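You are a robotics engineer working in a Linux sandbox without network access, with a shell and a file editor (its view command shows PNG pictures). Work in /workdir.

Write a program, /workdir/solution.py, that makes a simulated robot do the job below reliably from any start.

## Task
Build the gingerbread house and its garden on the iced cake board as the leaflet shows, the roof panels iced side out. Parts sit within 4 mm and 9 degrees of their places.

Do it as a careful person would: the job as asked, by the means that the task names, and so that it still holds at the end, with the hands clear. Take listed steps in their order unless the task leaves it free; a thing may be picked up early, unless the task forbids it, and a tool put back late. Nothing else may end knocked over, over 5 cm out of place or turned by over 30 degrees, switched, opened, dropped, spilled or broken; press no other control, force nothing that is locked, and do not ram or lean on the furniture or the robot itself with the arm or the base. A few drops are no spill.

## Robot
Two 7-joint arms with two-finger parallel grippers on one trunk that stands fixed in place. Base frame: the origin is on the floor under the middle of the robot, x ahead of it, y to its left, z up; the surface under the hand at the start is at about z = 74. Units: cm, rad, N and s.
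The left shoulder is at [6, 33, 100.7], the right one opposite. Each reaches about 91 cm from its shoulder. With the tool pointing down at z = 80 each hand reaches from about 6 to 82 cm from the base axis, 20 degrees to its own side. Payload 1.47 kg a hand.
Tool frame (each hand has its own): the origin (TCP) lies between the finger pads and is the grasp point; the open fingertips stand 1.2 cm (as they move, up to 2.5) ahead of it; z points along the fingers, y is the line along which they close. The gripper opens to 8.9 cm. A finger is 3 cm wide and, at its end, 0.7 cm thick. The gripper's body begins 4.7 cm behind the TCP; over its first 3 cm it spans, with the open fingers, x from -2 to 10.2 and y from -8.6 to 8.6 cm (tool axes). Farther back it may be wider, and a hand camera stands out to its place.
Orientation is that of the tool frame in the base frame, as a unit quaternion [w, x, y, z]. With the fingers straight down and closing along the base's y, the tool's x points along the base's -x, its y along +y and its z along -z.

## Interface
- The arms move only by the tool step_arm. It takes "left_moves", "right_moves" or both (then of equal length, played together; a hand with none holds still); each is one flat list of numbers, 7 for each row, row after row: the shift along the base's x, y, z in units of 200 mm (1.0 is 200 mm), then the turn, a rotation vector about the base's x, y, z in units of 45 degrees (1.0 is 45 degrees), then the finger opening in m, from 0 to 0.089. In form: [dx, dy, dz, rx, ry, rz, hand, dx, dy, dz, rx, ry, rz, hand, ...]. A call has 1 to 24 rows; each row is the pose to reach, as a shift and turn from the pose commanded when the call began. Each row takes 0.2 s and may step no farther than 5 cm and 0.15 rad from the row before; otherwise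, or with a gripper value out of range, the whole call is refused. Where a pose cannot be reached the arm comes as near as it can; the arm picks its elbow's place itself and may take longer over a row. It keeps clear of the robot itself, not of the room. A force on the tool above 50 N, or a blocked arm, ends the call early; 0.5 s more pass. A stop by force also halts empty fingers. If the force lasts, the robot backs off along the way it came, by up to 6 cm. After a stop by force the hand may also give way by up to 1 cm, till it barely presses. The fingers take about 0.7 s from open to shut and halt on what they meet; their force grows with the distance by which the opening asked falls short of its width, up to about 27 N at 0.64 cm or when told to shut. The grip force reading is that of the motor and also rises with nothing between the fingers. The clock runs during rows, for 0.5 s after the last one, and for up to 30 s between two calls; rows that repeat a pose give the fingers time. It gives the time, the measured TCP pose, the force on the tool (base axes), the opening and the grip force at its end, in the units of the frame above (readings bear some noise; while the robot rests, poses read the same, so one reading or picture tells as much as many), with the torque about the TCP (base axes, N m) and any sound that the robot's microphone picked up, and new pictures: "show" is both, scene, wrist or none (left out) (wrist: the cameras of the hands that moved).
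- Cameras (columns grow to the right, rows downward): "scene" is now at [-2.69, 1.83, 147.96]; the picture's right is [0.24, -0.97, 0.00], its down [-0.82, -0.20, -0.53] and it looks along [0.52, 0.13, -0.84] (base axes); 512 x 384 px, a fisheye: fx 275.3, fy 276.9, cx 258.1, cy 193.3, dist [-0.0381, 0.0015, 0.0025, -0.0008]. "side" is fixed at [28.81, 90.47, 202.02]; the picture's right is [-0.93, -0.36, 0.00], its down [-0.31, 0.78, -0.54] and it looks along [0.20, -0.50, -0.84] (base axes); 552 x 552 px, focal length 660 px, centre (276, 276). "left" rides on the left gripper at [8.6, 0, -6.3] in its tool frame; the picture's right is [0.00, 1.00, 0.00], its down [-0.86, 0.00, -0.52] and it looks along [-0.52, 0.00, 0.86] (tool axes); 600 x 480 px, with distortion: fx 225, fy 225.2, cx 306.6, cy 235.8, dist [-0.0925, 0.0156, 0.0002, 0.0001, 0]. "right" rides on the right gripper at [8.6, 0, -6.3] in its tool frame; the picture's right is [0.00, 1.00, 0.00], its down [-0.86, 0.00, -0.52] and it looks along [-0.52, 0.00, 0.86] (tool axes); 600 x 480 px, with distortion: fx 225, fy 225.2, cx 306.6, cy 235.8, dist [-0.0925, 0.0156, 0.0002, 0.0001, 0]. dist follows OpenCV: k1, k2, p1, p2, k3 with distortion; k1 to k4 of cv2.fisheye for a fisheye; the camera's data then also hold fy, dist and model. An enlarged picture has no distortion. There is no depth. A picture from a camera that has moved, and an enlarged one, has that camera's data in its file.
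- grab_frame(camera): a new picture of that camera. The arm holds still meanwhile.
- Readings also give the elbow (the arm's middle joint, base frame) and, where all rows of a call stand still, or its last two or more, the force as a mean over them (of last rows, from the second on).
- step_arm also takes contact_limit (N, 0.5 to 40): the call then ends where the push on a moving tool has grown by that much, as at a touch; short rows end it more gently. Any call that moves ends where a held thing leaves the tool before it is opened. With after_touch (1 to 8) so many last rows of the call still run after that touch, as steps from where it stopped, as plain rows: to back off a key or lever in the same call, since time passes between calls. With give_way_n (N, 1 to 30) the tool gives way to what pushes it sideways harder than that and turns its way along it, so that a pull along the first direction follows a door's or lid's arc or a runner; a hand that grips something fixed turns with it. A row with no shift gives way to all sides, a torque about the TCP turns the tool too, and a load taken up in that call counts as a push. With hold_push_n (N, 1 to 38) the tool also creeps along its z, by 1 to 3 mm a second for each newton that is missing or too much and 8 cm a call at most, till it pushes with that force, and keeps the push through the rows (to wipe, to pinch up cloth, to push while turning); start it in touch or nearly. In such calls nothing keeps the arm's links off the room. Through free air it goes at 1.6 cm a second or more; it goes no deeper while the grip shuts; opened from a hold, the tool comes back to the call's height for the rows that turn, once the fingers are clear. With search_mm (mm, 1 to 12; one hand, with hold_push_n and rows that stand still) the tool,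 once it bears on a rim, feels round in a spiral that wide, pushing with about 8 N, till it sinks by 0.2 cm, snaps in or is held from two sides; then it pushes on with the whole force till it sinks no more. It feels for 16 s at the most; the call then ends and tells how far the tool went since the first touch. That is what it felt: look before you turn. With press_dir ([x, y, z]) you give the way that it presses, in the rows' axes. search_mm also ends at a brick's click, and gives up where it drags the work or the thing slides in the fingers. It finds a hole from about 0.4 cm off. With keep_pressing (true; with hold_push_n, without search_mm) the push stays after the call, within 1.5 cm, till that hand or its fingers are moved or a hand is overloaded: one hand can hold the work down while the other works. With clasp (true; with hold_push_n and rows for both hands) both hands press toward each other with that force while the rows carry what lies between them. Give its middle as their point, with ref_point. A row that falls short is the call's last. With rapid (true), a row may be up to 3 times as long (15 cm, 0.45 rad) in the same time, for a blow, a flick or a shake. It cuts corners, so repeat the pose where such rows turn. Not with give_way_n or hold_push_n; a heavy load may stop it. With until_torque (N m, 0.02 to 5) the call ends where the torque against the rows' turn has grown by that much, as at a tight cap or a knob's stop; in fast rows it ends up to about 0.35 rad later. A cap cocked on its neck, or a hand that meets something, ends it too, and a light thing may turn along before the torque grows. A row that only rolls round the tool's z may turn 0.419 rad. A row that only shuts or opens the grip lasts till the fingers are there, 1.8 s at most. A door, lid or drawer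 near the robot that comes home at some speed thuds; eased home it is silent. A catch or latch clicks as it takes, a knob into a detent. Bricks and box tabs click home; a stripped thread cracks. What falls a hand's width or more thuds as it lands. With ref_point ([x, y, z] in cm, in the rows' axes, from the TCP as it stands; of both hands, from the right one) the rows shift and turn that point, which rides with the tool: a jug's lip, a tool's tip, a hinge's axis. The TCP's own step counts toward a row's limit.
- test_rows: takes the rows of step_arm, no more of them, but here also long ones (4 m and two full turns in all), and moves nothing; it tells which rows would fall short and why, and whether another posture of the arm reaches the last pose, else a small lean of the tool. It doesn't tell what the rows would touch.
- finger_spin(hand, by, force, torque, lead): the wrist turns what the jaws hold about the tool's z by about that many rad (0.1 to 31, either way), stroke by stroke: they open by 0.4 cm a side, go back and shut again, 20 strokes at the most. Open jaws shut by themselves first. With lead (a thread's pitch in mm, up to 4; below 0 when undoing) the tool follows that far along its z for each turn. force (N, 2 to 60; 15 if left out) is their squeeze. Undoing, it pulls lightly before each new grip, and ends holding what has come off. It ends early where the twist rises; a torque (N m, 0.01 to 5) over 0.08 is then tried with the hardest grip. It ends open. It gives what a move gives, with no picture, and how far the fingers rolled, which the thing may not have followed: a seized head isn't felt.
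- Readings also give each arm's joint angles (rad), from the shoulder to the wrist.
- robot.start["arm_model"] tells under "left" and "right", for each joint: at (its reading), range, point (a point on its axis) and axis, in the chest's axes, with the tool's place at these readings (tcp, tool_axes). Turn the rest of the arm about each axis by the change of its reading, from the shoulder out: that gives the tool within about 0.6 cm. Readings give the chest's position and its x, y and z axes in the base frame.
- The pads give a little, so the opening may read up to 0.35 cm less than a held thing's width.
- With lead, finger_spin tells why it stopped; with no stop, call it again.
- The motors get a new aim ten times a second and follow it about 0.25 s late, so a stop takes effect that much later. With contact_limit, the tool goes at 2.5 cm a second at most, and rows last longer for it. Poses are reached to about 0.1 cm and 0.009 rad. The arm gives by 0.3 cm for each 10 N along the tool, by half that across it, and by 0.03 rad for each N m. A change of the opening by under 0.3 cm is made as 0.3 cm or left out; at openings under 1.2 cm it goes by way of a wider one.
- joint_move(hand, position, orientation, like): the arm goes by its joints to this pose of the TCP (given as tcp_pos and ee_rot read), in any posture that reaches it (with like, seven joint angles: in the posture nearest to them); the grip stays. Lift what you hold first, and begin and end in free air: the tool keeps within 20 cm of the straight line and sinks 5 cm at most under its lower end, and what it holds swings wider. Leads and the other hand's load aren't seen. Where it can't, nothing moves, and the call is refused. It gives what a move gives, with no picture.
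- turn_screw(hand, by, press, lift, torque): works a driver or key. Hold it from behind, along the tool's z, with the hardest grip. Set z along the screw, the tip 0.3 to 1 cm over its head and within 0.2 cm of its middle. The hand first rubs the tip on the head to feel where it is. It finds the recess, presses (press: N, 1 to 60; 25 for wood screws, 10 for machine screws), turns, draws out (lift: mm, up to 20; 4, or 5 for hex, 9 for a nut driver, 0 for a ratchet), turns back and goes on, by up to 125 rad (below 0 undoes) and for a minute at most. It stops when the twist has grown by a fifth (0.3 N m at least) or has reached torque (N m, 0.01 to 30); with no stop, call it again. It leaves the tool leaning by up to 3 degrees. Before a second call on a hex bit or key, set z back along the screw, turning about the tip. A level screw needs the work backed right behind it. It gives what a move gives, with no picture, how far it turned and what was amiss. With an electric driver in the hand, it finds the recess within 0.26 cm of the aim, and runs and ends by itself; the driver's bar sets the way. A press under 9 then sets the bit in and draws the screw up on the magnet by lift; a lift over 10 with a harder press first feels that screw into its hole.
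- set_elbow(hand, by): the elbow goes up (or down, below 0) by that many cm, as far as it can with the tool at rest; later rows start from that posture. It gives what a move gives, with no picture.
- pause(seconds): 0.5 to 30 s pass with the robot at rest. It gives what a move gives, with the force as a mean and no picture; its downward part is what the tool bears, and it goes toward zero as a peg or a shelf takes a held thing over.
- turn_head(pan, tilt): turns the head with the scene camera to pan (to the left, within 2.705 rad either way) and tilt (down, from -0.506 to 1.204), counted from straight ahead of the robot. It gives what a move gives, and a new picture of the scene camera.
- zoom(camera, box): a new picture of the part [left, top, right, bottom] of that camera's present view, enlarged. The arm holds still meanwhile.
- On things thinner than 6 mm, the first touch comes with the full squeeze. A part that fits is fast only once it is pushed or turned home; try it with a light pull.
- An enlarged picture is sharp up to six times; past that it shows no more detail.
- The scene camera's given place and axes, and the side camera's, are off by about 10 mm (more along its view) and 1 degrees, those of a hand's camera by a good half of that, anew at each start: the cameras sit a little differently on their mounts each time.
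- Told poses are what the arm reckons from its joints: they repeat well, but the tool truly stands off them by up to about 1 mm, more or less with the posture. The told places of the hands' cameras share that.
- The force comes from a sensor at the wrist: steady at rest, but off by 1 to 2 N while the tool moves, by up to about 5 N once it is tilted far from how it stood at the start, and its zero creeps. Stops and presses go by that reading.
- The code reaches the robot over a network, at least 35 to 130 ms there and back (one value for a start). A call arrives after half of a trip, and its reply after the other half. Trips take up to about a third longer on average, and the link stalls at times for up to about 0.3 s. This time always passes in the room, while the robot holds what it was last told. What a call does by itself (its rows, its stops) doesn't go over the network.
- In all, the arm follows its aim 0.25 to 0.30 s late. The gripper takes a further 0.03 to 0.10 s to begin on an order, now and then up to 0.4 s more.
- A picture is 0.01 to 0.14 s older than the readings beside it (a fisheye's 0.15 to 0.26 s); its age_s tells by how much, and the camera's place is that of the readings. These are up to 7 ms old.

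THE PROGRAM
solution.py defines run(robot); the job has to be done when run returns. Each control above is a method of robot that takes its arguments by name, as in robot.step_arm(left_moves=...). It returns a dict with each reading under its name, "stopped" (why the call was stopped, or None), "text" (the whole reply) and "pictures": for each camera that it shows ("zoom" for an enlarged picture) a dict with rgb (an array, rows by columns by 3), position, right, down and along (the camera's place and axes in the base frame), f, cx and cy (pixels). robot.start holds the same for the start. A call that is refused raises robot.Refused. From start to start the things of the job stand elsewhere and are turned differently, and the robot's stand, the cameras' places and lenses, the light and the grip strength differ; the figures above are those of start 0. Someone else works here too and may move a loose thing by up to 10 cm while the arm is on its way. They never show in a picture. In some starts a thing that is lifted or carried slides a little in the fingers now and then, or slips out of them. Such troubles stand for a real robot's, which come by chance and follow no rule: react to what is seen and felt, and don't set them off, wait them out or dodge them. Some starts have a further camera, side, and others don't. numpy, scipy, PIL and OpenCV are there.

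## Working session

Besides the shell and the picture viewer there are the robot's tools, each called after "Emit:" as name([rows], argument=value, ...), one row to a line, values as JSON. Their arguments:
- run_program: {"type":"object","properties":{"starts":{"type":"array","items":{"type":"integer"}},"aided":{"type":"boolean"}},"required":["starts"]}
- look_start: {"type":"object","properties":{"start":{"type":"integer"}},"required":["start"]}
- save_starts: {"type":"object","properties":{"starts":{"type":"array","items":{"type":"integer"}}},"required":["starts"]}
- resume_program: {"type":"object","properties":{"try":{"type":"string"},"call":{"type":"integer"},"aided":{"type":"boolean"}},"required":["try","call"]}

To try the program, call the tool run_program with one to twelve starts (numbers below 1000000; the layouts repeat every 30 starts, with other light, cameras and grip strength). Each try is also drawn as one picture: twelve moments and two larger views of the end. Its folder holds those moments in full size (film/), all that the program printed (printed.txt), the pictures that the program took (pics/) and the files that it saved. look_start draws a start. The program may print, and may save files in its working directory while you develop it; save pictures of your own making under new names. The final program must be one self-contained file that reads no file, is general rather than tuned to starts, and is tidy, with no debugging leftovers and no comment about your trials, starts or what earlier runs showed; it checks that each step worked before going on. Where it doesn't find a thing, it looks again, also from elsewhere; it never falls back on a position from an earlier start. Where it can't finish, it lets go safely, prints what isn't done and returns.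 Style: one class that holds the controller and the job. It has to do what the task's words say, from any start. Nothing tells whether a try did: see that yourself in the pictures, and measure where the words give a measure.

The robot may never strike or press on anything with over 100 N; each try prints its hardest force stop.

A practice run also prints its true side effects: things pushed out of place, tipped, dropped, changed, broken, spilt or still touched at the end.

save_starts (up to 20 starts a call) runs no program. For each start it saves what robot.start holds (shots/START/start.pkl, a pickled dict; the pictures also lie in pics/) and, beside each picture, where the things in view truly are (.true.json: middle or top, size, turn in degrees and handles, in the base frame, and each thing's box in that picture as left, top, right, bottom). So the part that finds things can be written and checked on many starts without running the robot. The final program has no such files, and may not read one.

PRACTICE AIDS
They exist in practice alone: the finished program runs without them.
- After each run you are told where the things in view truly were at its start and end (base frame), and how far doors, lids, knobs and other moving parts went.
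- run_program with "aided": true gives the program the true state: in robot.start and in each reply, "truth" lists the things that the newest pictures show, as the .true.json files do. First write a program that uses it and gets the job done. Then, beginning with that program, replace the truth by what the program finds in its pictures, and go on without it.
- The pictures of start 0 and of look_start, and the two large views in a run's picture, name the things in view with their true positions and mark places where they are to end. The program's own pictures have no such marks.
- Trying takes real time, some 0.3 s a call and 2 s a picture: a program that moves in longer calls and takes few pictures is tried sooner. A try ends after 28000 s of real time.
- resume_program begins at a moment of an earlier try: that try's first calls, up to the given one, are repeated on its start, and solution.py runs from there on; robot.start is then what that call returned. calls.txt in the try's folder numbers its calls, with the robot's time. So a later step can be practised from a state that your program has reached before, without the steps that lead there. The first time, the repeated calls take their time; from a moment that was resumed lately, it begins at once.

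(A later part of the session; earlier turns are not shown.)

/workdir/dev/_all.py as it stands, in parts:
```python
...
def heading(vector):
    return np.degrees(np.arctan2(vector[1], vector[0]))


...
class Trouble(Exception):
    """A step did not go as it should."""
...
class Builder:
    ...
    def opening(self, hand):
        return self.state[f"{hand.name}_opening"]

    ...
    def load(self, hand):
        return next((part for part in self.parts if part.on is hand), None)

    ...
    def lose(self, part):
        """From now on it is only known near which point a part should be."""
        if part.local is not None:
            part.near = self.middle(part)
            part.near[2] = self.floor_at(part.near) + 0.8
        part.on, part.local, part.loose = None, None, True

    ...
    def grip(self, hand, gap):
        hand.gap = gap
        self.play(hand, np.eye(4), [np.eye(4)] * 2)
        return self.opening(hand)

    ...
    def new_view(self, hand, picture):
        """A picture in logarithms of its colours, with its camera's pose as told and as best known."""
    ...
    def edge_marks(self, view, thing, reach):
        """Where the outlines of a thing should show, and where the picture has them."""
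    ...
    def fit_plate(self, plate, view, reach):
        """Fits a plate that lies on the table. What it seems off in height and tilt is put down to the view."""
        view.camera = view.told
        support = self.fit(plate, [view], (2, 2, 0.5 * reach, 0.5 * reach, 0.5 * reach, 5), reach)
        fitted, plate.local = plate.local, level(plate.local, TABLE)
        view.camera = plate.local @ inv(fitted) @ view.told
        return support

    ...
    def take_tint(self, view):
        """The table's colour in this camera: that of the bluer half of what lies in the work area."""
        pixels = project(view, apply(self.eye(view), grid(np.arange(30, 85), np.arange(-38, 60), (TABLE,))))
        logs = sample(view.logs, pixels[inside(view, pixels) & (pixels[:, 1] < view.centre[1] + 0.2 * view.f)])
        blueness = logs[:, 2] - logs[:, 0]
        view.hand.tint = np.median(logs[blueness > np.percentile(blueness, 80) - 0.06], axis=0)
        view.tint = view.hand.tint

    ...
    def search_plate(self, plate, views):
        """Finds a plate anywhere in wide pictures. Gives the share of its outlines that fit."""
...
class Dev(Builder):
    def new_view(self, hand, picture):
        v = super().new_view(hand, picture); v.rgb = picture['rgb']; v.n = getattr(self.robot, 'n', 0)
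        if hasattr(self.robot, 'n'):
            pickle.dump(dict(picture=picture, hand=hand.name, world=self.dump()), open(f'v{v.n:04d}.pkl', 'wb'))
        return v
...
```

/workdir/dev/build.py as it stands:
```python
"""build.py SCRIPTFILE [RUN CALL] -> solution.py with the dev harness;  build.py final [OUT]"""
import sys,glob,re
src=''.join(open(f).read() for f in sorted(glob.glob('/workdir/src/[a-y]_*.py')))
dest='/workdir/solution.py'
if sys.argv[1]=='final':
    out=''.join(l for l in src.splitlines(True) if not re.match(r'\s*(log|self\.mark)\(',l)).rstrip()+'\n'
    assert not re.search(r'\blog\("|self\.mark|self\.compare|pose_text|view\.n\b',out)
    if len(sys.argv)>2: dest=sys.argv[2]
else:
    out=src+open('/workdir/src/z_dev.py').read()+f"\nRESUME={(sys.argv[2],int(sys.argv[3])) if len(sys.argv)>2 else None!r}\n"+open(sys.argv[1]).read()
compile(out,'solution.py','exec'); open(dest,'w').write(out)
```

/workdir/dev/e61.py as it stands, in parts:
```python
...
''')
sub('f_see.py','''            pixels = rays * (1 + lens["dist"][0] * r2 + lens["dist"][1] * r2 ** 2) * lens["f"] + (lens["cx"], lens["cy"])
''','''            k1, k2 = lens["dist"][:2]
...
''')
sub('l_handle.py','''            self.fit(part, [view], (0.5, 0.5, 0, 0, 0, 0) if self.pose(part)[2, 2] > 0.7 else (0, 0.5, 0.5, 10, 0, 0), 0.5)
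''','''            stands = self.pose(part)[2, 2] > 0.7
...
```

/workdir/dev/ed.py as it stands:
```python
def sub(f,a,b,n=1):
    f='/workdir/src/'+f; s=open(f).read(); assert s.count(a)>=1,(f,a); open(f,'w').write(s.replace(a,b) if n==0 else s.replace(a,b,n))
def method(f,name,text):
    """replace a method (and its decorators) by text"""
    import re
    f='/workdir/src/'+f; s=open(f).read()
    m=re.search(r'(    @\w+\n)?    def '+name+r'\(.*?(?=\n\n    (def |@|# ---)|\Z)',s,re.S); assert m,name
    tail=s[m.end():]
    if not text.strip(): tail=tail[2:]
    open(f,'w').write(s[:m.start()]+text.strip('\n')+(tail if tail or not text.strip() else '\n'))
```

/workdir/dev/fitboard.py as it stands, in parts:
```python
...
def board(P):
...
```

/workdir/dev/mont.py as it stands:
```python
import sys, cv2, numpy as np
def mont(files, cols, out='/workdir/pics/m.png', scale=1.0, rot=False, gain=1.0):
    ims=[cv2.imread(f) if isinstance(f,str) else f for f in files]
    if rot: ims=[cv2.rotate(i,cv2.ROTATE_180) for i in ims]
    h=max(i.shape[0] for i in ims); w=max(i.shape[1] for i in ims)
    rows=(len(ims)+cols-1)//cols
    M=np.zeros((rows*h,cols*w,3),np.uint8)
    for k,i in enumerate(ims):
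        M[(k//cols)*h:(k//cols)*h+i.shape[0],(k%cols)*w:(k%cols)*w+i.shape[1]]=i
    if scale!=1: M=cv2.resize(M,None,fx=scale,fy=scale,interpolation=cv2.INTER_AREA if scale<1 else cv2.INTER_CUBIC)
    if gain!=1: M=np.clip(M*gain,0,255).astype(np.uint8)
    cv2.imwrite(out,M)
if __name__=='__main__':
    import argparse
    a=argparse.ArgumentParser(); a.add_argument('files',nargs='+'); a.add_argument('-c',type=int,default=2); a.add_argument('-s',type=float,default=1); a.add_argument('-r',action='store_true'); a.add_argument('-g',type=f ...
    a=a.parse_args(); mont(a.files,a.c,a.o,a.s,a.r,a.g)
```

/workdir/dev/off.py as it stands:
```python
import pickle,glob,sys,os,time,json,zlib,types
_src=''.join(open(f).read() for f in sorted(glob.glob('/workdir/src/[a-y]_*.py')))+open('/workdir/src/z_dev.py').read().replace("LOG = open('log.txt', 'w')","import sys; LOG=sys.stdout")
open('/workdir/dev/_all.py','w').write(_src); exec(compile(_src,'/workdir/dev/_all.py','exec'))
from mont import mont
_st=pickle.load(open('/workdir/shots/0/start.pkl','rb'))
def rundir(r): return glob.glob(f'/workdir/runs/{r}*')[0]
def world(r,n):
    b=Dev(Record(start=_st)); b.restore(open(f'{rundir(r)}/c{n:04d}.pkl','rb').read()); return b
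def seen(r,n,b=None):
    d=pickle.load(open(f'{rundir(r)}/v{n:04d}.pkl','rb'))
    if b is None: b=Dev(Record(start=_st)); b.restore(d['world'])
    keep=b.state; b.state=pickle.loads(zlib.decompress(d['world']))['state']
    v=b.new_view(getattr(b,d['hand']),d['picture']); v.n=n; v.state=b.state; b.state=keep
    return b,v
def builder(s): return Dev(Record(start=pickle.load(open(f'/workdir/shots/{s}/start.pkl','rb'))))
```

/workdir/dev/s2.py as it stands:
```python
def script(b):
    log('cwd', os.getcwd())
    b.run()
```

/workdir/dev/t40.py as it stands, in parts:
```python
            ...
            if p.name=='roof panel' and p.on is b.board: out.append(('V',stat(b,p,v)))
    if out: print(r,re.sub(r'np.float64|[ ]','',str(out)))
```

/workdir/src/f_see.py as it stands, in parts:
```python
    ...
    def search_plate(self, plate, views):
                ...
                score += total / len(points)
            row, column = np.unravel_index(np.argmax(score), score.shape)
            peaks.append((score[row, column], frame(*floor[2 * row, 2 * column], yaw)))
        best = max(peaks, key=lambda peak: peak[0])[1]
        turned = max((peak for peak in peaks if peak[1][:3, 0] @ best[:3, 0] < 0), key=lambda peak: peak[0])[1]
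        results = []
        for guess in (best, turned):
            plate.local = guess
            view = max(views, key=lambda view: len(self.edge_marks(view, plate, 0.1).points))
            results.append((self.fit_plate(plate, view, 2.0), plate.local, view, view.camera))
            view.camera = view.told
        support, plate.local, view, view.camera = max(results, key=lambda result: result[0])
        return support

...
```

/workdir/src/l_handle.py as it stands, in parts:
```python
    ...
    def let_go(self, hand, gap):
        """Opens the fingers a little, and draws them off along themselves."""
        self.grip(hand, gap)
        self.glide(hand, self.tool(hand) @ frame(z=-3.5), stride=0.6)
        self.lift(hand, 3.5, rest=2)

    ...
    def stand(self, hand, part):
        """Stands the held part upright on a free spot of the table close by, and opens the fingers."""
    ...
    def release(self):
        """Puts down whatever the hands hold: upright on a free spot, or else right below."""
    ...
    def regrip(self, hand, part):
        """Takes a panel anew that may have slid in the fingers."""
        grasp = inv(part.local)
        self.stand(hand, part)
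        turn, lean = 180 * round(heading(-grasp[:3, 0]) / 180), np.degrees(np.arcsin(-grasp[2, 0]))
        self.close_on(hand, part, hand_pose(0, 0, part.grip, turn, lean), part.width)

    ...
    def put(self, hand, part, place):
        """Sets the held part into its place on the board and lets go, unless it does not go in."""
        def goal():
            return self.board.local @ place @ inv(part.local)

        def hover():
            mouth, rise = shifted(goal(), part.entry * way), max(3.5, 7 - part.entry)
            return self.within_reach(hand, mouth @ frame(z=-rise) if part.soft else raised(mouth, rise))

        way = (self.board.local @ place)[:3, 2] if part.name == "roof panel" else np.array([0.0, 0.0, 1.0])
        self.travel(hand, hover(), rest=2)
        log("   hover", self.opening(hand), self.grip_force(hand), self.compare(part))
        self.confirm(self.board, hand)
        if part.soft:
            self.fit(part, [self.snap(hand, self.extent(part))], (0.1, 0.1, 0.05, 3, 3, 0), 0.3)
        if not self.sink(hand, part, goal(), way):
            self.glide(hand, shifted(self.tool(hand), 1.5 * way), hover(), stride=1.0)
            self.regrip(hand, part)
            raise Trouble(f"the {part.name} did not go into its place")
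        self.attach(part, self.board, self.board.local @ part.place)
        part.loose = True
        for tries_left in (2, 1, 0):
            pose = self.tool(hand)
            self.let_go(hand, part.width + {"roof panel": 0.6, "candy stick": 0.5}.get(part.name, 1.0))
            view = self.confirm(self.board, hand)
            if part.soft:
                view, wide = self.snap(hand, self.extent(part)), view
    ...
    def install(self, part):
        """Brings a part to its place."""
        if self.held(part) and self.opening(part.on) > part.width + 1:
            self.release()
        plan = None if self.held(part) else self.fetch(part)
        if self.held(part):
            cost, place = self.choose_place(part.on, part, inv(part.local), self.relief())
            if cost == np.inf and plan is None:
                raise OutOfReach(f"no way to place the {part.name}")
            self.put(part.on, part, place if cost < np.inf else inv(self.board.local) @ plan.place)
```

```bash
cd /workdir/dev; cat > t70.py <<'E'
from off import *
import re
Dev.quiet=1
def views_of(b,r,k=0):
    fs=sorted(glob.glob(r+'/pics/*_zoom.png'))[4*k:4*k+4]; vs=[]
    for f,h in zip(fs,(b.right,b.right,b.left,b.left)):
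        p=json.load(open(f[:-3]+'json')); p['rgb']=cv2.imread(f)[:,:,::-1].copy()
        v=b.new_view(h,p); b.take_tint(v); vs.append(v)
    return vs
if __name__=='__main__':
  seen_=set()
  rs=[r for r in sorted(glob.glob('/workdir/runs/0*')) if os.path.exists(r+'/calls.txt') and re.match(r'1 \S+ s joint_move',open(r+'/calls.txt').readline()) and len(glob.glob(r+'/pics/*_zoom.png'))>4 and int(os.path.basename(r)[:3])>=30]
  jobs=[(r,0) for r in rs]+[('/workdir/runs/041_start21',1),('/workdir/runs/041_start21',2)]
  for r,k in jobs[int(sys.argv[1])::2]:
    b=builder(0); vs=views_of(b,r,k); t=time.time()
    print(os.path.basename(r),k,[ (round(b.search_plate(p,vs),2), *np.round(p.local[:2,3],1).tolist(), round(heading(p.local[:3,0]))) for p in b.plates], round(time.time()-t,1),flush=True)
E
head -3 ../runs/041_start21/calls.txt; (OMP_NUM_THREADS=1 timeout 550 python t70.py 0 > /tmp/a0.txt 2>&1 & OMP_NUM_THREADS=1 timeout 550 python t70.py 1 > /tmp/a1.txt 2>&1; wait); sed 's/np.float64//g' /tmp/a0.txt /tmp/a1.txt | sort
```

```text
1 4.3 s joint_move
2 7.3 s joint_move
3 8.9 s step_arm
030_start30 0 [((0.01), 68.7, 12.0, 32), ((0.27), 57.0, -20.3, 89), ((0.13), 56.2, -14.4, 13)] 19.8
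031_start34 0 [((0.02), 88.6, -42.4, 148), ((0.5), 54.6, 30.7, 84), ((0.14), 90.6, -8.6, -36)] 18.3
032_start34 0 [((0.02), 88.6, -42.4, 148), ((0.54), 54.5, 30.7, 84), ((0.62), 55.1, 30.6, 84)] 18.2
033_start34 0 [((0.08), 96.5, 22.7, -161), ((0.45), 56.1, -31.7, 2), ((0.03), 44.3, 33.5, 62)] 17.2
034_start10 0 [((0.83), 66.2, 1.9, 12), ((0.67), 62.9, 37.3, -111), ((0.77), 66.6, -34.4, -90)] 17.7
034_start11 0 [((0.97), 64.4, 12.9, -80), ((0.78), 60.5, 49.3, -80), ((0.82), 68.1, -20.7, -103)] 17.7
034_start12 0 [((0.97), 52.7, 9.3, 174), ((0.74), 58.6, 42.1, -109), ((0.86), 64.6, -24.4, -85)] 17.7
034_start13 0 [((0.98), 49.5, 4.0, 0), ((0.77), 67.5, 36.7, -72), ((0.78), 63.9, -26.2, -89)] 17.2
034_start14 0 [((0.98), 63.1, 0.3, -92), ((0.78), 58.9, 33.1, -96), ((0.78), 64.6, -30.9, -89)] 18.4
034_start15 0 [((0.93), 53.4, 9.8, 19), ((0.76), 57.8, 42.6, -89), ((0.82), 67.6, -22.2, -96)] 18.5
034_start16 0 [((0.99), 62.4, 6.1, -95), ((0.83), 57.3, 37.6, -84), ((0.79), 64.8, -25.4, -90)] 17.5
034_start17 0 [((0.93), 61.0, 8.1, -94), ((0.81), 56.4, 43.4, -106), ((0.84), 59.9, -25.3, -82)] 17.8
034_start18 0 [((0.85), 67.4, 9.5, -16), ((0.79), 64.1, 40.8, -89), ((0.83), 65.9, -20.3, -89)] 17.5
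034_start19 0 [((0.96), 47.8, 14.3, -18), ((0.71), 61.1, 45.7, -90), ((0.77), 65.4, -16.7, -88)] 17.6
034_start30 0 [((0.99), 51.6, 15.0, 171), ((0.83), 55.4, 49.3, -115), ((0.83), 67.7, -14.9, -86)] 18.5
034_start37 0 [((1.0), 62.6, 18.9, -178), ((0.75), 58.2, 50.3, -114), ((0.79), 65.7, -10.0, -84)] 17.6
035_start14 0 [((0.05), 93.6, -1.2, 93), ((0.34), 60.3, -32.4, 90), ((0.56), 60.4, -32.4, -90)] 18.0
036_start14 0 [((0.05), 93.7, -1.1, 93), ((0.35), 59.1, -34.0, -90), ((0.87), 59.1, -34.4, -180)] 18.4
037_start10 0 [((0.82), 66.2, 1.9, 12), ((0.67), 63.0, 37.3, -111), ((0.77), 66.5, -34.4, -90)] 17.8
038_start10 0 [((0.84), 66.2, 1.9, 12), ((0.67), 63.0, 37.3, -111), ((0.77), 66.6, -34.4, -90)] 17.0
038_start12 0 [((0.97), 52.7, 9.3, 174), ((0.75), 58.6, 42.2, -109), ((0.84), 64.6, -24.4, -85)] 16.9
038_start14 0 [((0.98), 63.1, 0.3, -92), ((0.79), 58.9, 33.1, -96), ((0.77), 64.6, -30.9, -89)] 19.4
038_start16 0 [((0.99), 62.4, 6.0, -95), ((0.82), 57.3, 37.6, -84), ((0.79), 64.8, -25.4, -90)] 13.8
038_start17 0 [((0.95), 61.0, 8.1, -94), ((0.83), 56.4, 43.4, -106), ((0.84), 59.9, -25.2, -82)] 14.4
038_start19 0 [((0.93), 48.0, 15.0, -19), ((0.73), 61.1, 45.7, -90), ((0.77), 65.5, -17.5, -88)] 15.4
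039_start11 0 [((0.97), 64.4, 12.9, -80), ((0.77), 60.5, 49.3, -80), ((0.81), 68.1, -20.8, -102)] 15.5
039_start12 0 [((0.96), 52.7, 9.3, 174), ((0.74), 58.6, 42.1, -109), ((0.86), 64.6, -24.4, -85)] 14.9
039_start14 0 [((0.98), 63.1, 0.3, -92), ((0.79), 58.9, 33.1, -96), ((0.77), 64.6, -30.9, -90)] 15.5
039_start16 0 [((0.99), 62.4, 6.0, -95), ((0.84), 57.4, 37.6, -84), ((0.81), 64.8, -25.5, -90)] 16.5
039_start17 0 [((0.95), 61.0, 8.1, -94), ((0.82), 56.4, 43.4, -106), ((0.83), 59.9, -25.2, -82)] 14.7
039_start31 0 [((0.84), 68.9, 19.6, 175), ((0.77), 64.9, 54.0, -64), ((0.79), 64.7, -10.7, -90)] 16.7
039_start32 0 [((0.81), 63.2, 8.9, -173), ((0.74), 65.6, 37.9, -84), ((0.83), 65.0, -25.7, -90)] 17.3
039_start33 0 [((0.27), 69.2, 15.9, 0), ((0.78), 66.2, 50.8, -112), ((0.83), 57.9, -19.4, -75)] 16.4
039_start34 0 [((0.9), 66.3, -0.6, -85), ((0.66), 54.4, 31.5, -95), ((0.82), 58.0, -32.3, -88)] 15.9
039_start35 0 [((0.96), 49.2, 10.9, -18), ((0.78), 69.7, 42.2, -87), ((0.82), 65.2, -20.5, -90)] 15.3
039_start36 0 [((0.87), 64.8, 0.9, 177), ((0.8), 74.7, 38.3, -91), ((0.78), 65.4, -30.3, -99)] 17.0
039_start38 0 [((0.98), 62.2, 9.0, -7), ((0.75), 67.5, 44.8, -103), ((0.87), 65.5, -23.7, -99)] 15.3
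040_start11 0 [((0.97), 64.4, 12.9, -80), ((0.78), 60.5, 49.3, -80), ((0.8), 68.1, -20.8, -103)] 15.9
040_start39 0 [((0.96), 56.8, 10.7, -8), ((0.75), 67.8, 45.4, -82), ((0.89), 66.1, -24.7, -96)] 14.7
040_start40 0 [((0.9), 66.4, 2.2, 12), ((0.81), 62.5, 36.3, -109), ((0.83), 66.7, -34.2, -90)] 15.0
040_start42 0 [((0.97), 52.9, 10.4, 174), ((0.72), 59.0, 43.3, -110), ((0.76), 63.9, -24.2, -85)] 15.2
040_start43 0 [((0.96), 50.9, 4.5, -2), ((0.8), 67.0, 36.7, -71), ((0.76), 64.6, -26.1, -90)] 14.7
040_start44 0 [((0.98), 62.6, 0.8, -92), ((0.83), 58.3, 33.7, -96), ((0.78), 65.8, -31.3, -90)] 15.1
040_start45 0 [((0.98), 53.0, 10.1, 18), ((0.85), 57.7, 42.8, -89), ((0.83), 67.2, -21.8, -96)] 14.6
040_start46 0 [((0.96), 62.9, 6.9, -95), ((0.76), 57.5, 38.4, -83), ((0.82), 64.3, -26.2, -90)] 15.5
040_start47 0 [((0.99), 61.2, 8.2, -94), ((0.79), 56.5, 43.5, -106), ((0.88), 59.9, -25.7, -81)] 16.7
040_start48 0 [((0.91), 68.2, 9.4, -15), ((0.81), 64.0, 40.3, -89), ((0.86), 66.9, -20.4, -88)] 14.2
040_start49 0 [((0.96), 46.9, 15.0, -19), ((0.72), 61.5, 46.2, -91), ((0.8), 64.7, -16.7, -88)] 15.2
040_start60 0 [((0.9), 50.4, 14.7, 170), ((0.67), 54.4, 48.9, -115), ((0.78), 66.2, -15.1, -86)] 17.2
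041_start20 0 [((0.91), 54.9, 15.8, -170), ((0.72), 54.1, 48.9, -66), ((0.81), 61.1, -18.9, -93)] 15.6
041_start21 0 [((0.31), 66.1, 29.3, -179), ((0.66), 66.6, 55.2, -111), ((0.41), 58.9, -9.5, -89)] 14.4
041_start21 1 [((0.17), 65.8, 18.9, 4), ((0.63), 66.6, 55.0, -111), ((0.39), 58.8, -9.5, -89)] 14.7
041_start21 2 [((0.77), 65.4, 21.3, 1), ((0.66), 66.8, 55.2, -111), ((0.44), 58.9, -9.6, -89)] 13.4
041_start22 0 [((0.92), 67.6, 6.7, -92), ((0.71), 62.6, 39.4, -91), ((0.81), 64.6, -24.9, -93)] 14.8
041_start23 0 [((0.84), 47.3, 3.1, 179), ((0.77), 66.1, 34.1, -80), ((0.85), 68.3, -27.2, -87)] 15.7
041_start24 0 [((0.98), 51.3, 11.2, 79), ((0.81), 69.6, 44.8, -90), ((0.89), 61.7, -24.5, -87)] 16.4
041_start25 0 [((0.97), 48.3, 2.2, -97), ((0.78), 58.3, 33.8, -88), ((0.78), 64.6, -30.8, -90)] 15.3
041_start26 0 [((0.99), 59.9, 9.2, -19), ((0.8), 52.0, 40.8, -91), ((0.84), 64.7, -20.8, -90)] 14.7
041_start27 0 [((0.98), 64.7, 5.0, -94), ((0.75), 62.9, 36.1, -86), ((0.8), 64.4, -25.4, -90)] 13.9
041_start28 0 [((0.97), 64.4, 0.0, -81), ((0.64), 60.5, 35.6, -80), ((0.86), 69.7, -35.0, -88)] 14.0
041_start29 0 [((0.78), 67.2, 10.8, -4), ((0.74), 56.1, 43.5, -81), ((0.78), 65.1, -21.1, -90)] 14.0
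042_start21 0 [((0.79), 65.5, 21.3, 1), ((0.7), 66.6, 55.2, -111), ((0.46), 58.8, -9.5, -89)] 14.2
042_start24 0 [((0.97), 51.1, 11.6, 79), ((0.8), 69.6, 44.8, -90), ((0.89), 61.7, -24.5, -87)] 12.9
```

```bash
cd /workdir/dev; cat > t71.py <<'E'
from t70 import *
for r,k in (('039_start33',0),('041_start21',0),('041_start21',1),('041_start21',2),('042_start21',0)):
    b=builder(0); vs=views_of(b,'/workdir/runs/'+r,k)
    for p in b.plates:
        G=[]; orig=b.fit_plate
        b.fit_plate=lambda plate,view,reach:(G.append(plate.local),orig(plate,view,reach))[1]
        s=b.search_plate(p,vs); del b.fit_plate; keep=p.local
        if s>0.6: continue
        print(r,k,p.name,round(s,2))
        for g in G:
            print('  guess',g[:2,3],round(heading(g[:3,0])))
            for i,v in enumerate(vs):
                p.local=g; v.camera=v.told; n=len(b.edge_marks(v,p,0.1).points); out=[]
                for reach in (2.0,3.0):
                    p.local=g
                    for j in range(2):
                        s=b.fit_plate(p,v,reach); out.append(f'{s:.2f} ({p.local[0,3]:.1f},{p.local[1,3]:.1f},{heading(p.local[:3,0]):.0f},dz {(v.camera-v.told)[2,3]:.1f})')
                v.camera=v.told
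                print('    view',i,n,*out)
        p.local=keep
E
python t71.py
```

```text
039_start33 0 board 0.27
  guess [69. 17.] 0
    view 0 40 0.71 (69.0,18.3,0,dz -0.3) 1.00 (69.8,18.5,0,dz -0.1) 0.41 (68.0,18.1,-0,dz -0.5) 0.25 (66.6,18.4,0,dz -0.2)
    view 1 445 0.27 (69.2,15.9,-0,dz -1.6) 0.23 (69.2,14.6,0,dz -2.7) 0.92 (69.2,17.2,0,dz -1.5) 0.92 (69.2,17.2,0,dz -1.5)
    view 2 287 0.98 (69.0,16.6,-0,dz -0.6) 0.98 (69.0,16.6,-0,dz -0.6) 0.99 (69.0,16.6,-0,dz -0.7) 0.98 (69.0,16.6,-0,dz -0.7)
    view 3 386 0.97 (68.8,16.9,-0,dz -0.7) 0.97 (68.8,16.9,-0,dz -0.7) 0.97 (68.8,16.9,-0,dz -0.8) 0.97 (68.8,16.9,-0,dz -0.8)
  guess [69. 24.] 180
    view 0 17 0.00 (69.0,24.0,180,dz 0.0) 0.00 (69.0,24.0,180,dz 0.0) 0.14 (66.6,23.9,-180,dz 0.2) 0.29 (65.5,23.5,-180,dz 0.3)
    view 1 408 0.21 (69.2,22.7,180,dz -1.9) 0.10 (69.2,20.5,-180,dz -1.2) 0.10 (69.2,20.4,-180,dz -1.4) 0.11 (69.2,19.6,-180,dz -0.9)
    view 2 326 0.39 (69.0,25.6,180,dz -0.7) 0.39 (69.0,25.6,180,dz -0.7) 0.39 (69.0,25.6,180,dz -0.8) 0.39 (69.0,25.6,180,dz -0.8)
    view 3 405 0.16 (68.9,24.3,180,dz -0.7) 0.38 (68.9,25.9,180,dz -0.7) 0.38 (68.9,25.9,180,dz -0.7) 0.38 (68.9,25.9,180,dz -0.7)
041_start21 0 board 0.31
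  guess [66. 20.] 4
    view 0 81 0.24 (66.3,18.9,2,dz -0.1) 0.29 (66.3,18.7,2,dz -0.3) 0.28 (67.0,18.7,2,dz -0.3) 0.30 (67.9,18.8,2,dz -0.3)
    view 1 433 0.20 (65.8,19.0,4,dz -1.8) 0.18 (65.8,17.1,3,dz -1.6) 0.17 (66.2,19.3,8,dz -2.3) 0.16 (66.1,20.0,9,dz -0.7)
    view 2 317 0.99 (66.6,20.3,1,dz -1.1) 0.99 (66.6,20.3,1,dz -1.1) 0.99 (66.6,20.3,1,dz -1.2) 0.99 (66.6,20.3,1,dz -1.1)
    view 3 377 0.88 (66.2,20.3,1,dz -1.4) 0.88 (66.2,20.3,1,dz -1.4) 0.89 (66.2,20.3,1,dz -1.4) 0.89 (66.2,20.3,1,dz -1.4)
  guess [66. 29.] 176
    view 0 8 0.00 (66.0,29.0,176,dz 0.0) 0.00 (66.0,29.0,176,dz 0.0) 0.00 (66.0,29.0,176,dz 0.0) 0.00 (66.0,29.0,176,dz 0.0)
    view 1 276 0.19 (65.6,27.1,174,dz -1.5) 0.12 (65.5,25.8,176,dz -1.3) 0.22 (65.5,27.5,177,dz -0.9) 0.18 (65.7,26.5,173,dz -0.3)
    view 2 360 0.08 (65.6,28.6,178,dz -0.5) 0.08 (65.7,28.6,179,dz 0.1) 0.30 (66.5,29.2,-179,dz -1.1) 0.30 (66.5,29.3,-179,dz -1.1)
    view 3 391 0.31 (66.1,29.3,-179,dz -1.4) 0.32 (66.1,29.3,-179,dz -1.4) 0.32 (66.1,29.3,-179,dz -1.4) 0.32 (66.1,29.3,-179,dz -1.4)
041_start21 0 garden rack 0.41
  guess [ 59. -10.] -88
    view 0 310 0.84 (58.6,-9.9,-89,dz -1.1) 0.84 (58.6,-9.9,-89,dz -1.1) 0.85 (58.6,-9.9,-89,dz -1.1) 0.85 (58.6,-9.9,-89,dz -1.1)
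    view 1 331 0.76 (58.2,-10.0,-89,dz -1.3) 0.76 (58.2,-10.0,-89,dz -1.3) 0.76 (58.2,-10.0,-89,dz -1.3) 0.76 (58.2,-10.0,-89,dz -1.3)
    view 2 205 0.87 (59.4,-11.1,-88,dz -1.2) 0.87 (59.4,-11.1,-88,dz -1.2) 0.89 (59.4,-11.0,-88,dz -0.9) 0.89 (59.4,-11.0,-88,dz -0.9)
    view 3 359 0.41 (58.9,-9.5,-89,dz -0.8) 0.41 (58.8,-9.5,-89,dz -0.7) 0.81 (58.9,-11.0,-89,dz -1.5) 0.81 (58.9,-11.0,-89,dz -1.5)
  guess [69. 56.] 160
    view 0 0 0.00 (69.0,56.0,160,dz 0.0) 0.00 (69.0,56.0,160,dz 0.0) 0.00 (69.0,56.0,160,dz 0.0) 0.00 (69.0,56.0,160,dz 0.0)
    view 1 0 0.00 (69.0,56.0,160,dz 0.0) 0.00 (69.0,56.0,160,dz 0.0) 0.00 (69.0,56.0,160,dz 0.0) 0.00 (69.0,56.0,160,dz 0.0)
    view 2 218 0.07 (69.1,56.2,159,dz 0.1) 0.10 (69.8,57.7,159,dz -0.3) 0.09 (69.2,55.8,159,dz -1.7) 0.07 (69.2,56.2,158,dz 0.0)
    view 3 151 0.09 (69.0,56.0,160,dz -0.1) 0.20 (68.9,56.4,159,dz 0.2) 0.21 (67.9,54.0,159,dz 0.6) 0.19 (67.7,53.6,159,dz 0.1)
041_start21 1 board 0.17
  guess [66. 20.] 4
    view 0 74 0.28 (65.9,19.0,2,dz -0.1) 0.26 (65.9,18.9,1,dz -0.2) 0.30 (65.8,20.9,1,dz -0.5) 0.86 (65.8,22.1,1,dz -0.4)
    view 1 415 0.17 (65.8,18.9,4,dz -1.9) 0.25 (65.5,16.8,1,dz -1.5) 0.15 (66.1,20.0,9,dz -1.2) 0.16 (66.3,20.2,12,dz -0.5)
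    view 2 345 0.98 (66.5,20.2,1,dz -1.2) 0.98 (66.5,20.2,1,dz -1.2) 0.98 (66.5,20.2,1,dz -1.2) 0.98 (66.5,20.2,1,dz -1.2)
    view 3 385 0.87 (66.2,20.2,1,dz -1.4) 0.87 (66.2,20.2,1,dz -1.4) 0.87 (66.2,20.3,1,dz -1.4) 0.87 (66.2,20.3,1,dz -1.4)
  guess [66. 29.] 176
    view 0 16 0.07 (66.1,29.0,176,dz 0.0) 0.07 (66.2,29.0,176,dz 0.0) 0.07 (66.2,29.0,176,dz 0.0) 0.07 (66.2,29.0,176,dz 0.0)
    view 1 279 0.20 (65.5,27.4,177,dz -1.1) 0.09 (65.0,26.4,173,dz -0.4) 0.20 (65.5,27.5,177,dz -0.7) 0.09 (65.0,26.5,173,dz -0.2)
    view 2 374 0.06 (66.5,28.5,175,dz 1.7) 0.30 (66.4,29.2,-179,dz -1.2) 0.30 (66.4,29.2,-179,dz -1.2) 0.29 (66.4,29.2,-179,dz -1.2)
    view 3 365 0.15 (66.3,28.4,176,dz -1.0) 0.15 (66.4,28.4,176,dz -1.1) 0.31 (66.1,29.3,-179,dz -1.3) 0.31 (66.1,29.3,-179,dz -1.4)
041_start21 1 garden rack 0.39
  guess [ 59. -10.] -88
    view 0 319 0.84 (58.6,-9.8,-89,dz -1.0) 0.85 (58.6,-9.8,-89,dz -1.0) 0.84 (58.6,-9.8,-89,dz -1.0) 0.84 (58.6,-9.8,-89,dz -1.0)
    view 1 298 0.79 (58.1,-10.0,-89,dz -1.2) 0.79 (58.1,-10.0,-89,dz -1.2) 0.79 (58.1,-10.0,-89,dz -1.2) 0.79 (58.1,-10.0,-89,dz -1.2)
    view 2 219 0.84 (59.3,-11.2,-89,dz -1.1) 0.84 (59.3,-11.2,-89,dz -1.1) 0.85 (59.3,-11.2,-89,dz -1.1) 0.86 (59.3,-11.2,-89,dz -1.1)
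    view 3 347 0.39 (58.8,-9.5,-89,dz -0.8) 0.39 (58.8,-9.5,-89,dz -0.8) 0.81 (58.9,-11.0,-89,dz -1.6) 0.81 (58.9,-11.0,-89,dz -1.6)
  guess [69. 56.] 160
    view 0 0 0.00 (69.0,56.0,160,dz 0.0) 0.00 (69.0,56.0,160,dz 0.0) 0.00 (69.0,56.0,160,dz 0.0) 0.00 (69.0,56.0,160,dz 0.0)
    view 1 0 0.00 (69.0,56.0,160,dz 0.0) 0.00 (69.0,56.0,160,dz 0.0) 0.00 (69.0,56.0,160,dz 0.0) 0.00 (69.0,56.0,160,dz 0.0)
    view 2 273 0.08 (69.6,57.3,158,dz 0.5) 0.09 (70.1,56.8,154,dz -0.4) 0.12 (69.8,55.8,155,dz -2.0) 0.14 (70.3,56.6,153,dz -1.2)
    view 3 184 0.17 (68.9,56.6,160,dz 0.9) 0.09 (68.9,56.7,160,dz -0.8) 0.16 (68.7,56.4,162,dz 0.2) 0.16 (68.6,56.6,163,dz 0.5)
041_start21 2 garden rack 0.44
  guess [ 59. -10.] -88
    view 0 343 0.85 (58.6,-9.9,-89,dz -1.1) 0.84 (58.6,-9.9,-89,dz -1.1) 0.85 (58.6,-9.9,-89,dz -1.1) 0.85 (58.6,-9.9,-89,dz -1.1)
    view 1 304 0.82 (58.1,-10.0,-89,dz -1.2) 0.82 (58.1,-10.0,-89,dz -1.2) 0.82 (58.1,-10.0,-89,dz -1.2) 0.82 (58.1,-10.0,-89,dz -1.2)
    view 2 158 0.88 (59.4,-11.2,-89,dz -1.1) 0.88 (59.4,-11.2,-89,dz -1.1) 0.84 (59.4,-11.1,-89,dz -1.0) 0.84 (59.4,-11.1,-89,dz -1.0)
    view 3 364 0.44 (58.9,-9.6,-89,dz -1.0) 0.31 (58.8,-9.2,-89,dz -0.1) 0.81 (58.9,-11.0,-89,dz -1.6) 0.81 (58.9,-11.0,-89,dz -1.6)
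  guess [69. 56.] 160
    view 0 0 0.00 (69.0,56.0,160,dz 0.0) 0.00 (69.0,56.0,160,dz 0.0) 0.00 (69.0,56.0,160,dz 0.0) 0.00 (69.0,56.0,160,dz 0.0)
    view 1 4 0.00 (69.0,56.0,160,dz 0.0) 0.00 (69.0,56.0,160,dz 0.0) 0.00 (69.0,56.0,160,dz 0.0) 0.00 (69.0,56.0,160,dz 0.0)
    view 2 188 0.09 (69.8,56.2,159,dz -0.5) 0.12 (70.1,56.4,161,dz -0.6) 0.13 (69.8,56.2,159,dz -1.0) 0.13 (69.9,56.1,161,dz -1.2)
    view 3 163 0.08 (69.0,56.4,161,dz -0.2) 0.20 (69.0,56.9,160,dz 0.2) 0.21 (68.1,54.4,159,dz 0.8) 0.16 (67.7,53.7,159,dz 0.1)
042_start21 0 garden rack 0.46
  guess [ 59. -10.] -88
    view 0 324 0.84 (58.6,-9.9,-89,dz -1.1) 0.84 (58.6,-9.9,-89,dz -1.1) 0.84 (58.6,-9.9,-89,dz -1.1) 0.84 (58.6,-9.9,-89,dz -1.1)
    view 1 328 0.77 (58.2,-10.0,-89,dz -1.3) 0.77 (58.2,-10.0,-89,dz -1.3) 0.77 (58.2,-10.0,-89,dz -1.3) 0.77 (58.2,-10.0,-89,dz -1.3)
    view 2 199 0.83 (59.3,-11.1,-89,dz -1.3) 0.83 (59.3,-11.1,-89,dz -1.2) 0.84 (59.4,-11.1,-89,dz -1.3) 0.84 (59.4,-11.1,-89,dz -1.2)
    view 3 366 0.46 (58.8,-9.5,-89,dz -1.1) 0.39 (58.8,-9.5,-89,dz -0.6) 0.80 (58.9,-11.0,-89,dz -1.6) 0.80 (58.9,-11.0,-89,dz -1.6)
  guess [69. 56.] 160
    view 0 0 0.00 (69.0,56.0,160,dz 0.0) 0.00 (69.0,56.0,160,dz 0.0) 0.00 (69.0,56.0,160,dz 0.0) 0.00 (69.0,56.0,160,dz 0.0)
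    view 1 0 0.00 (69.0,56.0,160,dz 0.0) 0.00 (69.0,56.0,160,dz 0.0) 0.00 (69.0,56.0,160,dz 0.0) 0.00 (69.0,56.0,160,dz 0.0)
    view 2 200 0.11 (69.5,56.9,159,dz -0.4) 0.09 (69.4,56.5,160,dz -0.4) 0.10 (69.6,57.7,159,dz 0.5) 0.09 (70.0,57.3,163,dz -0.3)
    view 3 162 0.10 (69.0,56.6,161,dz 0.1) 0.07 (68.9,56.8,159,dz 0.1) 0.20 (68.0,54.1,159,dz 0.7) 0.17 (67.6,53.4,159,dz 0.0)
```

```bash
cd /workdir/dev; cp -r ../src src_bak7; python - <<'E'
from ed import *
sub('f_see.py','''            view = max(views, key=lambda view: len(self.edge_marks(view, plate, 0.1).points))
            results.append((self.fit_plate(plate, view, 2.0), plate.local, view, view.camera))
            view.camera = view.told
''','''            shown = np.array([len(self.edge_marks(view, plate, 0.1).points) for view in views])
            for view in itertools.compress(views, shown >= 0.75 * shown.max()):
                plate.local = guess
                results.append((self.fit_plate(plate, view, 2.0), plate.local, view, view.camera))
                view.camera = view.told
''')
method('l_handle.py','regrip','')
sub('l_handle.py','''            self.regrip(hand, part)
''','''            self.release()
''')
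sub('l_handle.py','''        """Sets the held part into its place on the board and lets go, unless it does not go in."""
''','''        """Sets the held part into its place on the board.

        A part that does not go in may have slid in the fingers: it is stood on the table, to be found and taken anew.
        """
''')
E
grep -n "self.stand(\|close_on(\|part.width + 1\b" ../src/*.py; sed -n '/def stand/,/def check_icing/p' ../src/l_handle.py
sed -i 's/and int(os.path.basename(r)\[:3\])>=30/and int(os.path.basename(r)[:3])>=39/' t70.py
(OMP_NUM_THREADS=1 timeout 550 python t70.py 0 > /tmp/b0.txt 2>&1 & OMP_NUM_THREADS=1 timeout 550 python t70.py 1 > /tmp/b1.txt 2>&1; wait); sed 's/np.float64//g' /tmp/b0.txt /tmp/b1.txt | sort
```

```text
../src/l_handle.py:21:    def close_on(self, hand, part, grasp, width):
../src/l_handle.py:60:        self.close_on(hand, part, plan.grasp, plan.width)
../src/l_handle.py:112:                    self.stand(hand, part)
../src/l_handle.py:282:        if self.held(part) and self.opening(part.on) > part.width + 1:
    def stand(self, hand, part):
        """Stands the held part upright on a free spot of the table close by, and opens the fingers."""
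        here, foot = self.tool(hand), -part.bodies[0][0].verts[:, 2].min()
        free = self.free_table(part, here[:3, 3])
        places = shifted(TURNS, free.points[:, None]) if part.soft else self.laid_out(part, frame(z=foot), free)
        poses = places.reshape(-1, 4, 4) @ inv(part.local)
        detour = (norm((poses - here)[:, :2, 3], axis=1) / 15
                  + abs(self.wrist(hand, poses).twist - self.wrist(hand, here).twist) / 120)
        cost, goal = self.easiest(hand, poses, 2.0, self.relief(), detour)
        if cost == np.inf:
            raise Trouble(f"no room to stand the {part.name}")
        self.travel(hand, self.within_reach(hand, raised(goal, 4.5)), rest=2)
        self.feel(hand, raised(goal, -0.3), 3, 0.15)
        log("   stood at", self.tool(hand)[2, 3] - goal[2, 3], round(cost, 1), self.compare(part))
        self.attach(part, None, level(self.pose(part), TABLE + foot))
        part.loose = True
        self.grip(hand, min(self.opening(hand) + 1.15, 8.9))

    def release(self):
        """Puts down whatever the hands hold: upright on a free spot, or else right below."""
        for hand in self.hands:
            part = self.load(hand)
            if part is not None:
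                with contextlib.suppress(Trouble):
                    self.stand(hand, part)
                if self.held(part):
                    self.feel(hand, raised(self.tool(hand), TABLE - self.tool(hand)[2, 3]), 3, 0.4)
                    self.lose(part)
                self.let_go(hand, max(hand.gap, min(self.opening(hand) + 0.4, 8.9)))

    def check_icing(self, hand, part):
039_start11 0 [((0.97), 64.4, 12.9, -80), ((0.77), 60.5, 49.3, -80), ((0.89), 68.3, -21.0, -102)] 18.6
039_start12 0 [((0.96), 52.7, 9.3, 174), ((0.74), 58.6, 42.1, -109), ((0.86), 64.6, -24.4, -85)] 17.9
039_start14 0 [((0.99), 62.3, 0.9, -92), ((0.79), 58.9, 33.1, -96), ((0.8), 64.7, -31.1, -90)] 17.0
039_start16 0 [((0.99), 62.4, 6.0, -95), ((0.84), 57.4, 37.6, -84), ((0.81), 64.8, -25.5, -90)] 18.4
039_start17 0 [((0.95), 61.0, 8.1, -94), ((0.82), 56.4, 43.4, -106), ((0.83), 59.9, -25.2, -82)] 17.7
039_start31 0 [((0.99), 68.6, 19.7, 175), ((0.77), 65.2, 54.2, -64), ((0.79), 64.7, -10.7, -90)] 17.9
039_start32 0 [((0.97), 62.0, 8.5, -172), ((0.8), 65.7, 38.0, -84), ((0.83), 65.0, -25.7, -90)] 18.4
039_start33 0 [((0.97), 68.8, 16.9, 0), ((0.83), 66.0, 51.1, -112), ((0.82), 57.9, -19.4, -75)] 18.8
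039_start34 0 [((0.99), 66.2, -0.8, -85), ((0.66), 54.4, 31.5, -95), ((0.82), 58.0, -32.3, -88)] 18.9
039_start35 0 [((0.96), 49.2, 10.9, -18), ((0.83), 69.9, 42.1, -87), ((0.82), 65.2, -20.5, -90)] 20.5
039_start36 0 [((0.98), 65.1, 1.3, 176), ((0.8), 74.7, 38.3, -91), ((0.79), 65.5, -30.6, -100)] 17.8
039_start38 0 [((0.98), 62.2, 9.0, -7), ((0.81), 67.5, 44.7, -103), ((0.87), 65.5, -23.7, -99)] 17.8
040_start11 0 [((0.97), 64.4, 12.9, -80), ((0.78), 60.5, 49.3, -80), ((0.87), 68.3, -21.0, -102)] 17.6
040_start39 0 [((1.0), 57.0, 11.4, -9), ((0.75), 67.8, 45.4, -82), ((0.89), 66.1, -24.7, -96)] 17.6
040_start40 0 [((0.93), 66.3, 2.0, 13), ((0.81), 62.5, 36.3, -109), ((0.83), 66.7, -34.2, -90)] 17.4
040_start42 0 [((0.97), 52.9, 10.4, 174), ((0.72), 59.0, 43.3, -110), ((0.76), 63.9, -24.2, -85)] 18.1
040_start43 0 [((0.96), 50.9, 4.5, -2), ((0.81), 66.8, 36.8, -71), ((0.79), 64.4, -26.0, -90)] 19.6
040_start44 0 [((1.0), 63.6, 0.5, -92), ((0.83), 58.3, 33.7, -96), ((0.79), 65.5, -31.6, -90)] 17.8
040_start45 0 [((0.98), 53.0, 10.1, 18), ((0.85), 57.7, 42.8, -89), ((0.83), 67.2, -21.8, -96)] 17.9
040_start46 0 [((0.98), 62.6, 6.8, -95), ((0.76), 57.5, 38.4, -83), ((0.82), 64.3, -26.2, -90)] 18.0
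040_start47 0 [((0.99), 61.2, 8.2, -94), ((0.79), 56.5, 43.5, -106), ((0.88), 59.9, -25.7, -81)] 17.8
040_start48 0 [((0.97), 67.6, 8.8, -15), ((0.85), 63.8, 40.3, -89), ((0.86), 67.0, -20.2, -88)] 19.4
040_start49 0 [((0.98), 47.7, 15.1, -19), ((0.72), 61.5, 46.2, -91), ((0.8), 64.7, -16.7, -88)] 18.3
040_start60 0 [((0.96), 51.6, 14.1, 170), ((0.67), 54.4, 48.9, -115), ((0.83), 67.3, -15.6, -87)] 17.7
041_start20 0 [((0.91), 54.9, 15.8, -170), ((0.72), 54.1, 48.9, -66), ((0.81), 61.1, -18.9, -93)] 17.8
041_start21 0 [((0.88), 66.2, 20.3, 1), ((0.82), 66.4, 55.2, -111), ((0.84), 58.6, -9.9, -89)] 17.8
041_start21 1 [((0.98), 66.5, 20.2, 1), ((0.8), 66.3, 55.2, -111), ((0.84), 58.6, -9.8, -89)] 17.6
041_start21 2 [((0.87), 66.2, 20.2, 1), ((0.8), 66.3, 55.2, -111), ((0.85), 58.6, -9.9, -89)] 18.6
041_start22 0 [((0.99), 66.3, 6.5, -91), ((0.79), 62.5, 39.3, -91), ((0.81), 64.6, -24.9, -93)] 19.6
041_start23 0 [((0.88), 47.2, 3.3, 179), ((0.77), 66.2, 34.1, -80), ((0.85), 68.3, -27.2, -87)] 17.6
041_start24 0 [((0.98), 51.3, 11.2, 79), ((0.81), 69.6, 44.8, -90), ((0.89), 61.7, -24.5, -87)] 18.8
041_start25 0 [((0.97), 48.3, 2.2, -97), ((0.78), 58.3, 33.8, -88), ((0.78), 64.6, -30.8, -90)] 17.7
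041_start26 0 [((0.99), 59.9, 9.2, -19), ((0.8), 52.0, 40.8, -91), ((0.84), 64.7, -20.8, -90)] 17.0
041_start27 0 [((0.99), 65.4, 4.8, -94), ((0.86), 62.9, 36.3, -86), ((0.8), 64.4, -25.4, -90)] 17.3
041_start28 0 [((1.0), 63.4, -0.4, -81), ((0.7), 60.4, 35.4, -79), ((0.86), 69.7, -35.0, -88)] 17.7
041_start29 0 [((0.95), 66.1, 10.7, -5), ((0.74), 56.1, 43.5, -81), ((0.78), 65.1, -21.1, -90)] 17.2
042_start21 0 [((0.88), 66.2, 20.3, 1), ((0.78), 66.3, 55.2, -111), ((0.84), 58.6, -9.9, -89)] 17.4
042_start24 0 [((0.98), 51.3, 11.3, 79), ((0.8), 69.6, 44.8, -90), ((0.89), 61.7, -24.5, -87)] 18.0
```

```bash
cd /workdir/dev; python - <<'E'
from ed import *
sub('l_handle.py','''close by, and opens the fingers."""''','''close by, and lets go."""''')
sub('l_handle.py','''        part.loose = True
        self.grip(hand, min(self.opening(hand) + 1.15, 8.9))
''','''        part.loose = True
        self.let_go(hand, min(self.opening(hand) + 1.15, 8.9))
''')
sub('l_handle.py','''                    self.lose(part)
                self.let_go(hand, max(hand.gap, min(self.opening(hand) + 0.4, 8.9)))
''','''                    self.lose(part)
                    self.let_go(hand, min(self.opening(hand) + 1.15, 8.9))
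''')
sub('l_handle.py','''            self.release()
            raise Trouble(f"the {part.name} did not go into''','''            self.stand(hand, part)
            raise Trouble(f"the {part.name} did not go into''')
E
sed -n '/def stand/,/def check_icing/p;/def put/,/def fetch/p' ../src/l_handle.py; cd ..; python dev/build.py dev/s2.py
```

```text
    def stand(self, hand, part):
        """Stands the held part upright on a free spot of the table close by, and lets go."""
        here, foot = self.tool(hand), -part.bodies[0][0].verts[:, 2].min()
        free = self.free_table(part, here[:3, 3])
        places = shifted(TURNS, free.points[:, None]) if part.soft else self.laid_out(part, frame(z=foot), free)
        poses = places.reshape(-1, 4, 4) @ inv(part.local)
        detour = (norm((poses - here)[:, :2, 3], axis=1) / 15
                  + abs(self.wrist(hand, poses).twist - self.wrist(hand, here).twist) / 120)
        cost, goal = self.easiest(hand, poses, 2.0, self.relief(), detour)
        if cost == np.inf:
            raise Trouble(f"no room to stand the {part.name}")
        self.travel(hand, self.within_reach(hand, raised(goal, 4.5)), rest=2)
        self.feel(hand, raised(goal, -0.3), 3, 0.15)
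        log("   stood at", self.tool(hand)[2, 3] - goal[2, 3], round(cost, 1), self.compare(part))
        self.attach(part, None, level(self.pose(part), TABLE + foot))
        part.loose = True
        self.let_go(hand, min(self.opening(hand) + 1.15, 8.9))

    def release(self):
        """Puts down whatever the hands hold: upright on a free spot, or else right below."""
        for hand in self.hands:
            part = self.load(hand)
            if part is not None:
                with contextlib.suppress(Trouble):
                    self.stand(hand, part)
                if self.held(part):
                    self.feel(hand, raised(self.tool(hand), TABLE - self.tool(hand)[2, 3]), 3, 0.4)
                    self.lose(part)
                    self.let_go(hand, min(self.opening(hand) + 1.15, 8.9))

    def check_icing(self, hand, part):
    def put(self, hand, part, place):
        """Sets the held part into its place on the board.

        A part that does not go in may have slid in the fingers: it is stood on the table, to be found and taken anew.
        """
        def goal():
            return self.board.local @ place @ inv(part.local)

        def hover():
            mouth, rise = shifted(goal(), part.entry * way), max(3.5, 7 - part.entry)
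            return self.within_reach(hand, mouth @ frame(z=-rise) if part.soft else raised(mouth, rise))

        way = (self.board.local @ place)[:3, 2] if part.name == "roof panel" else np.array([0.0, 0.0, 1.0])
        self.travel(hand, hover(), rest=2)
        log("   hover", self.opening(hand), self.grip_force(hand), self.compare(part))
        self.confirm(self.board, hand)
        if part.soft:
            self.fit(part, [self.snap(hand, self.extent(part))], (0.1, 0.1, 0.05, 3, 3, 0), 0.3)
        if not self.sink(hand, part, goal(), way):
            self.glide(hand, shifted(self.tool(hand), 1.5 * way), hover(), stride=1.0)
            self.stand(hand, part)
            raise Trouble(f"the {part.name} did not go into its place")
        self.attach(part, self.board, self.board.local @ part.place)
        part.loose = True
        for tries_left in (2, 1, 0):
            pose = self.tool(hand)
            self.let_go(hand, part.width + {"roof panel": 0.6, "candy stick": 0.5}.get(part.name, 1.0))
            view = self.confirm(self.board, hand)
            if part.soft:
                view, wide = self.snap(hand, self.extent(part)), view
                view.camera = wide.camera
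            if self.verify(part, [view]):
                return
            caught = part.soft and norm(self.misplacement(part)[0]) < 0.4 and self.coverage(part, [view]) > 0.85
            if not (caught and tries_left):
                raise Trouble(f"the {part.name} does not sit in its place")
            self.settle(hand, part, pose)

    def fetch(self, part):
```

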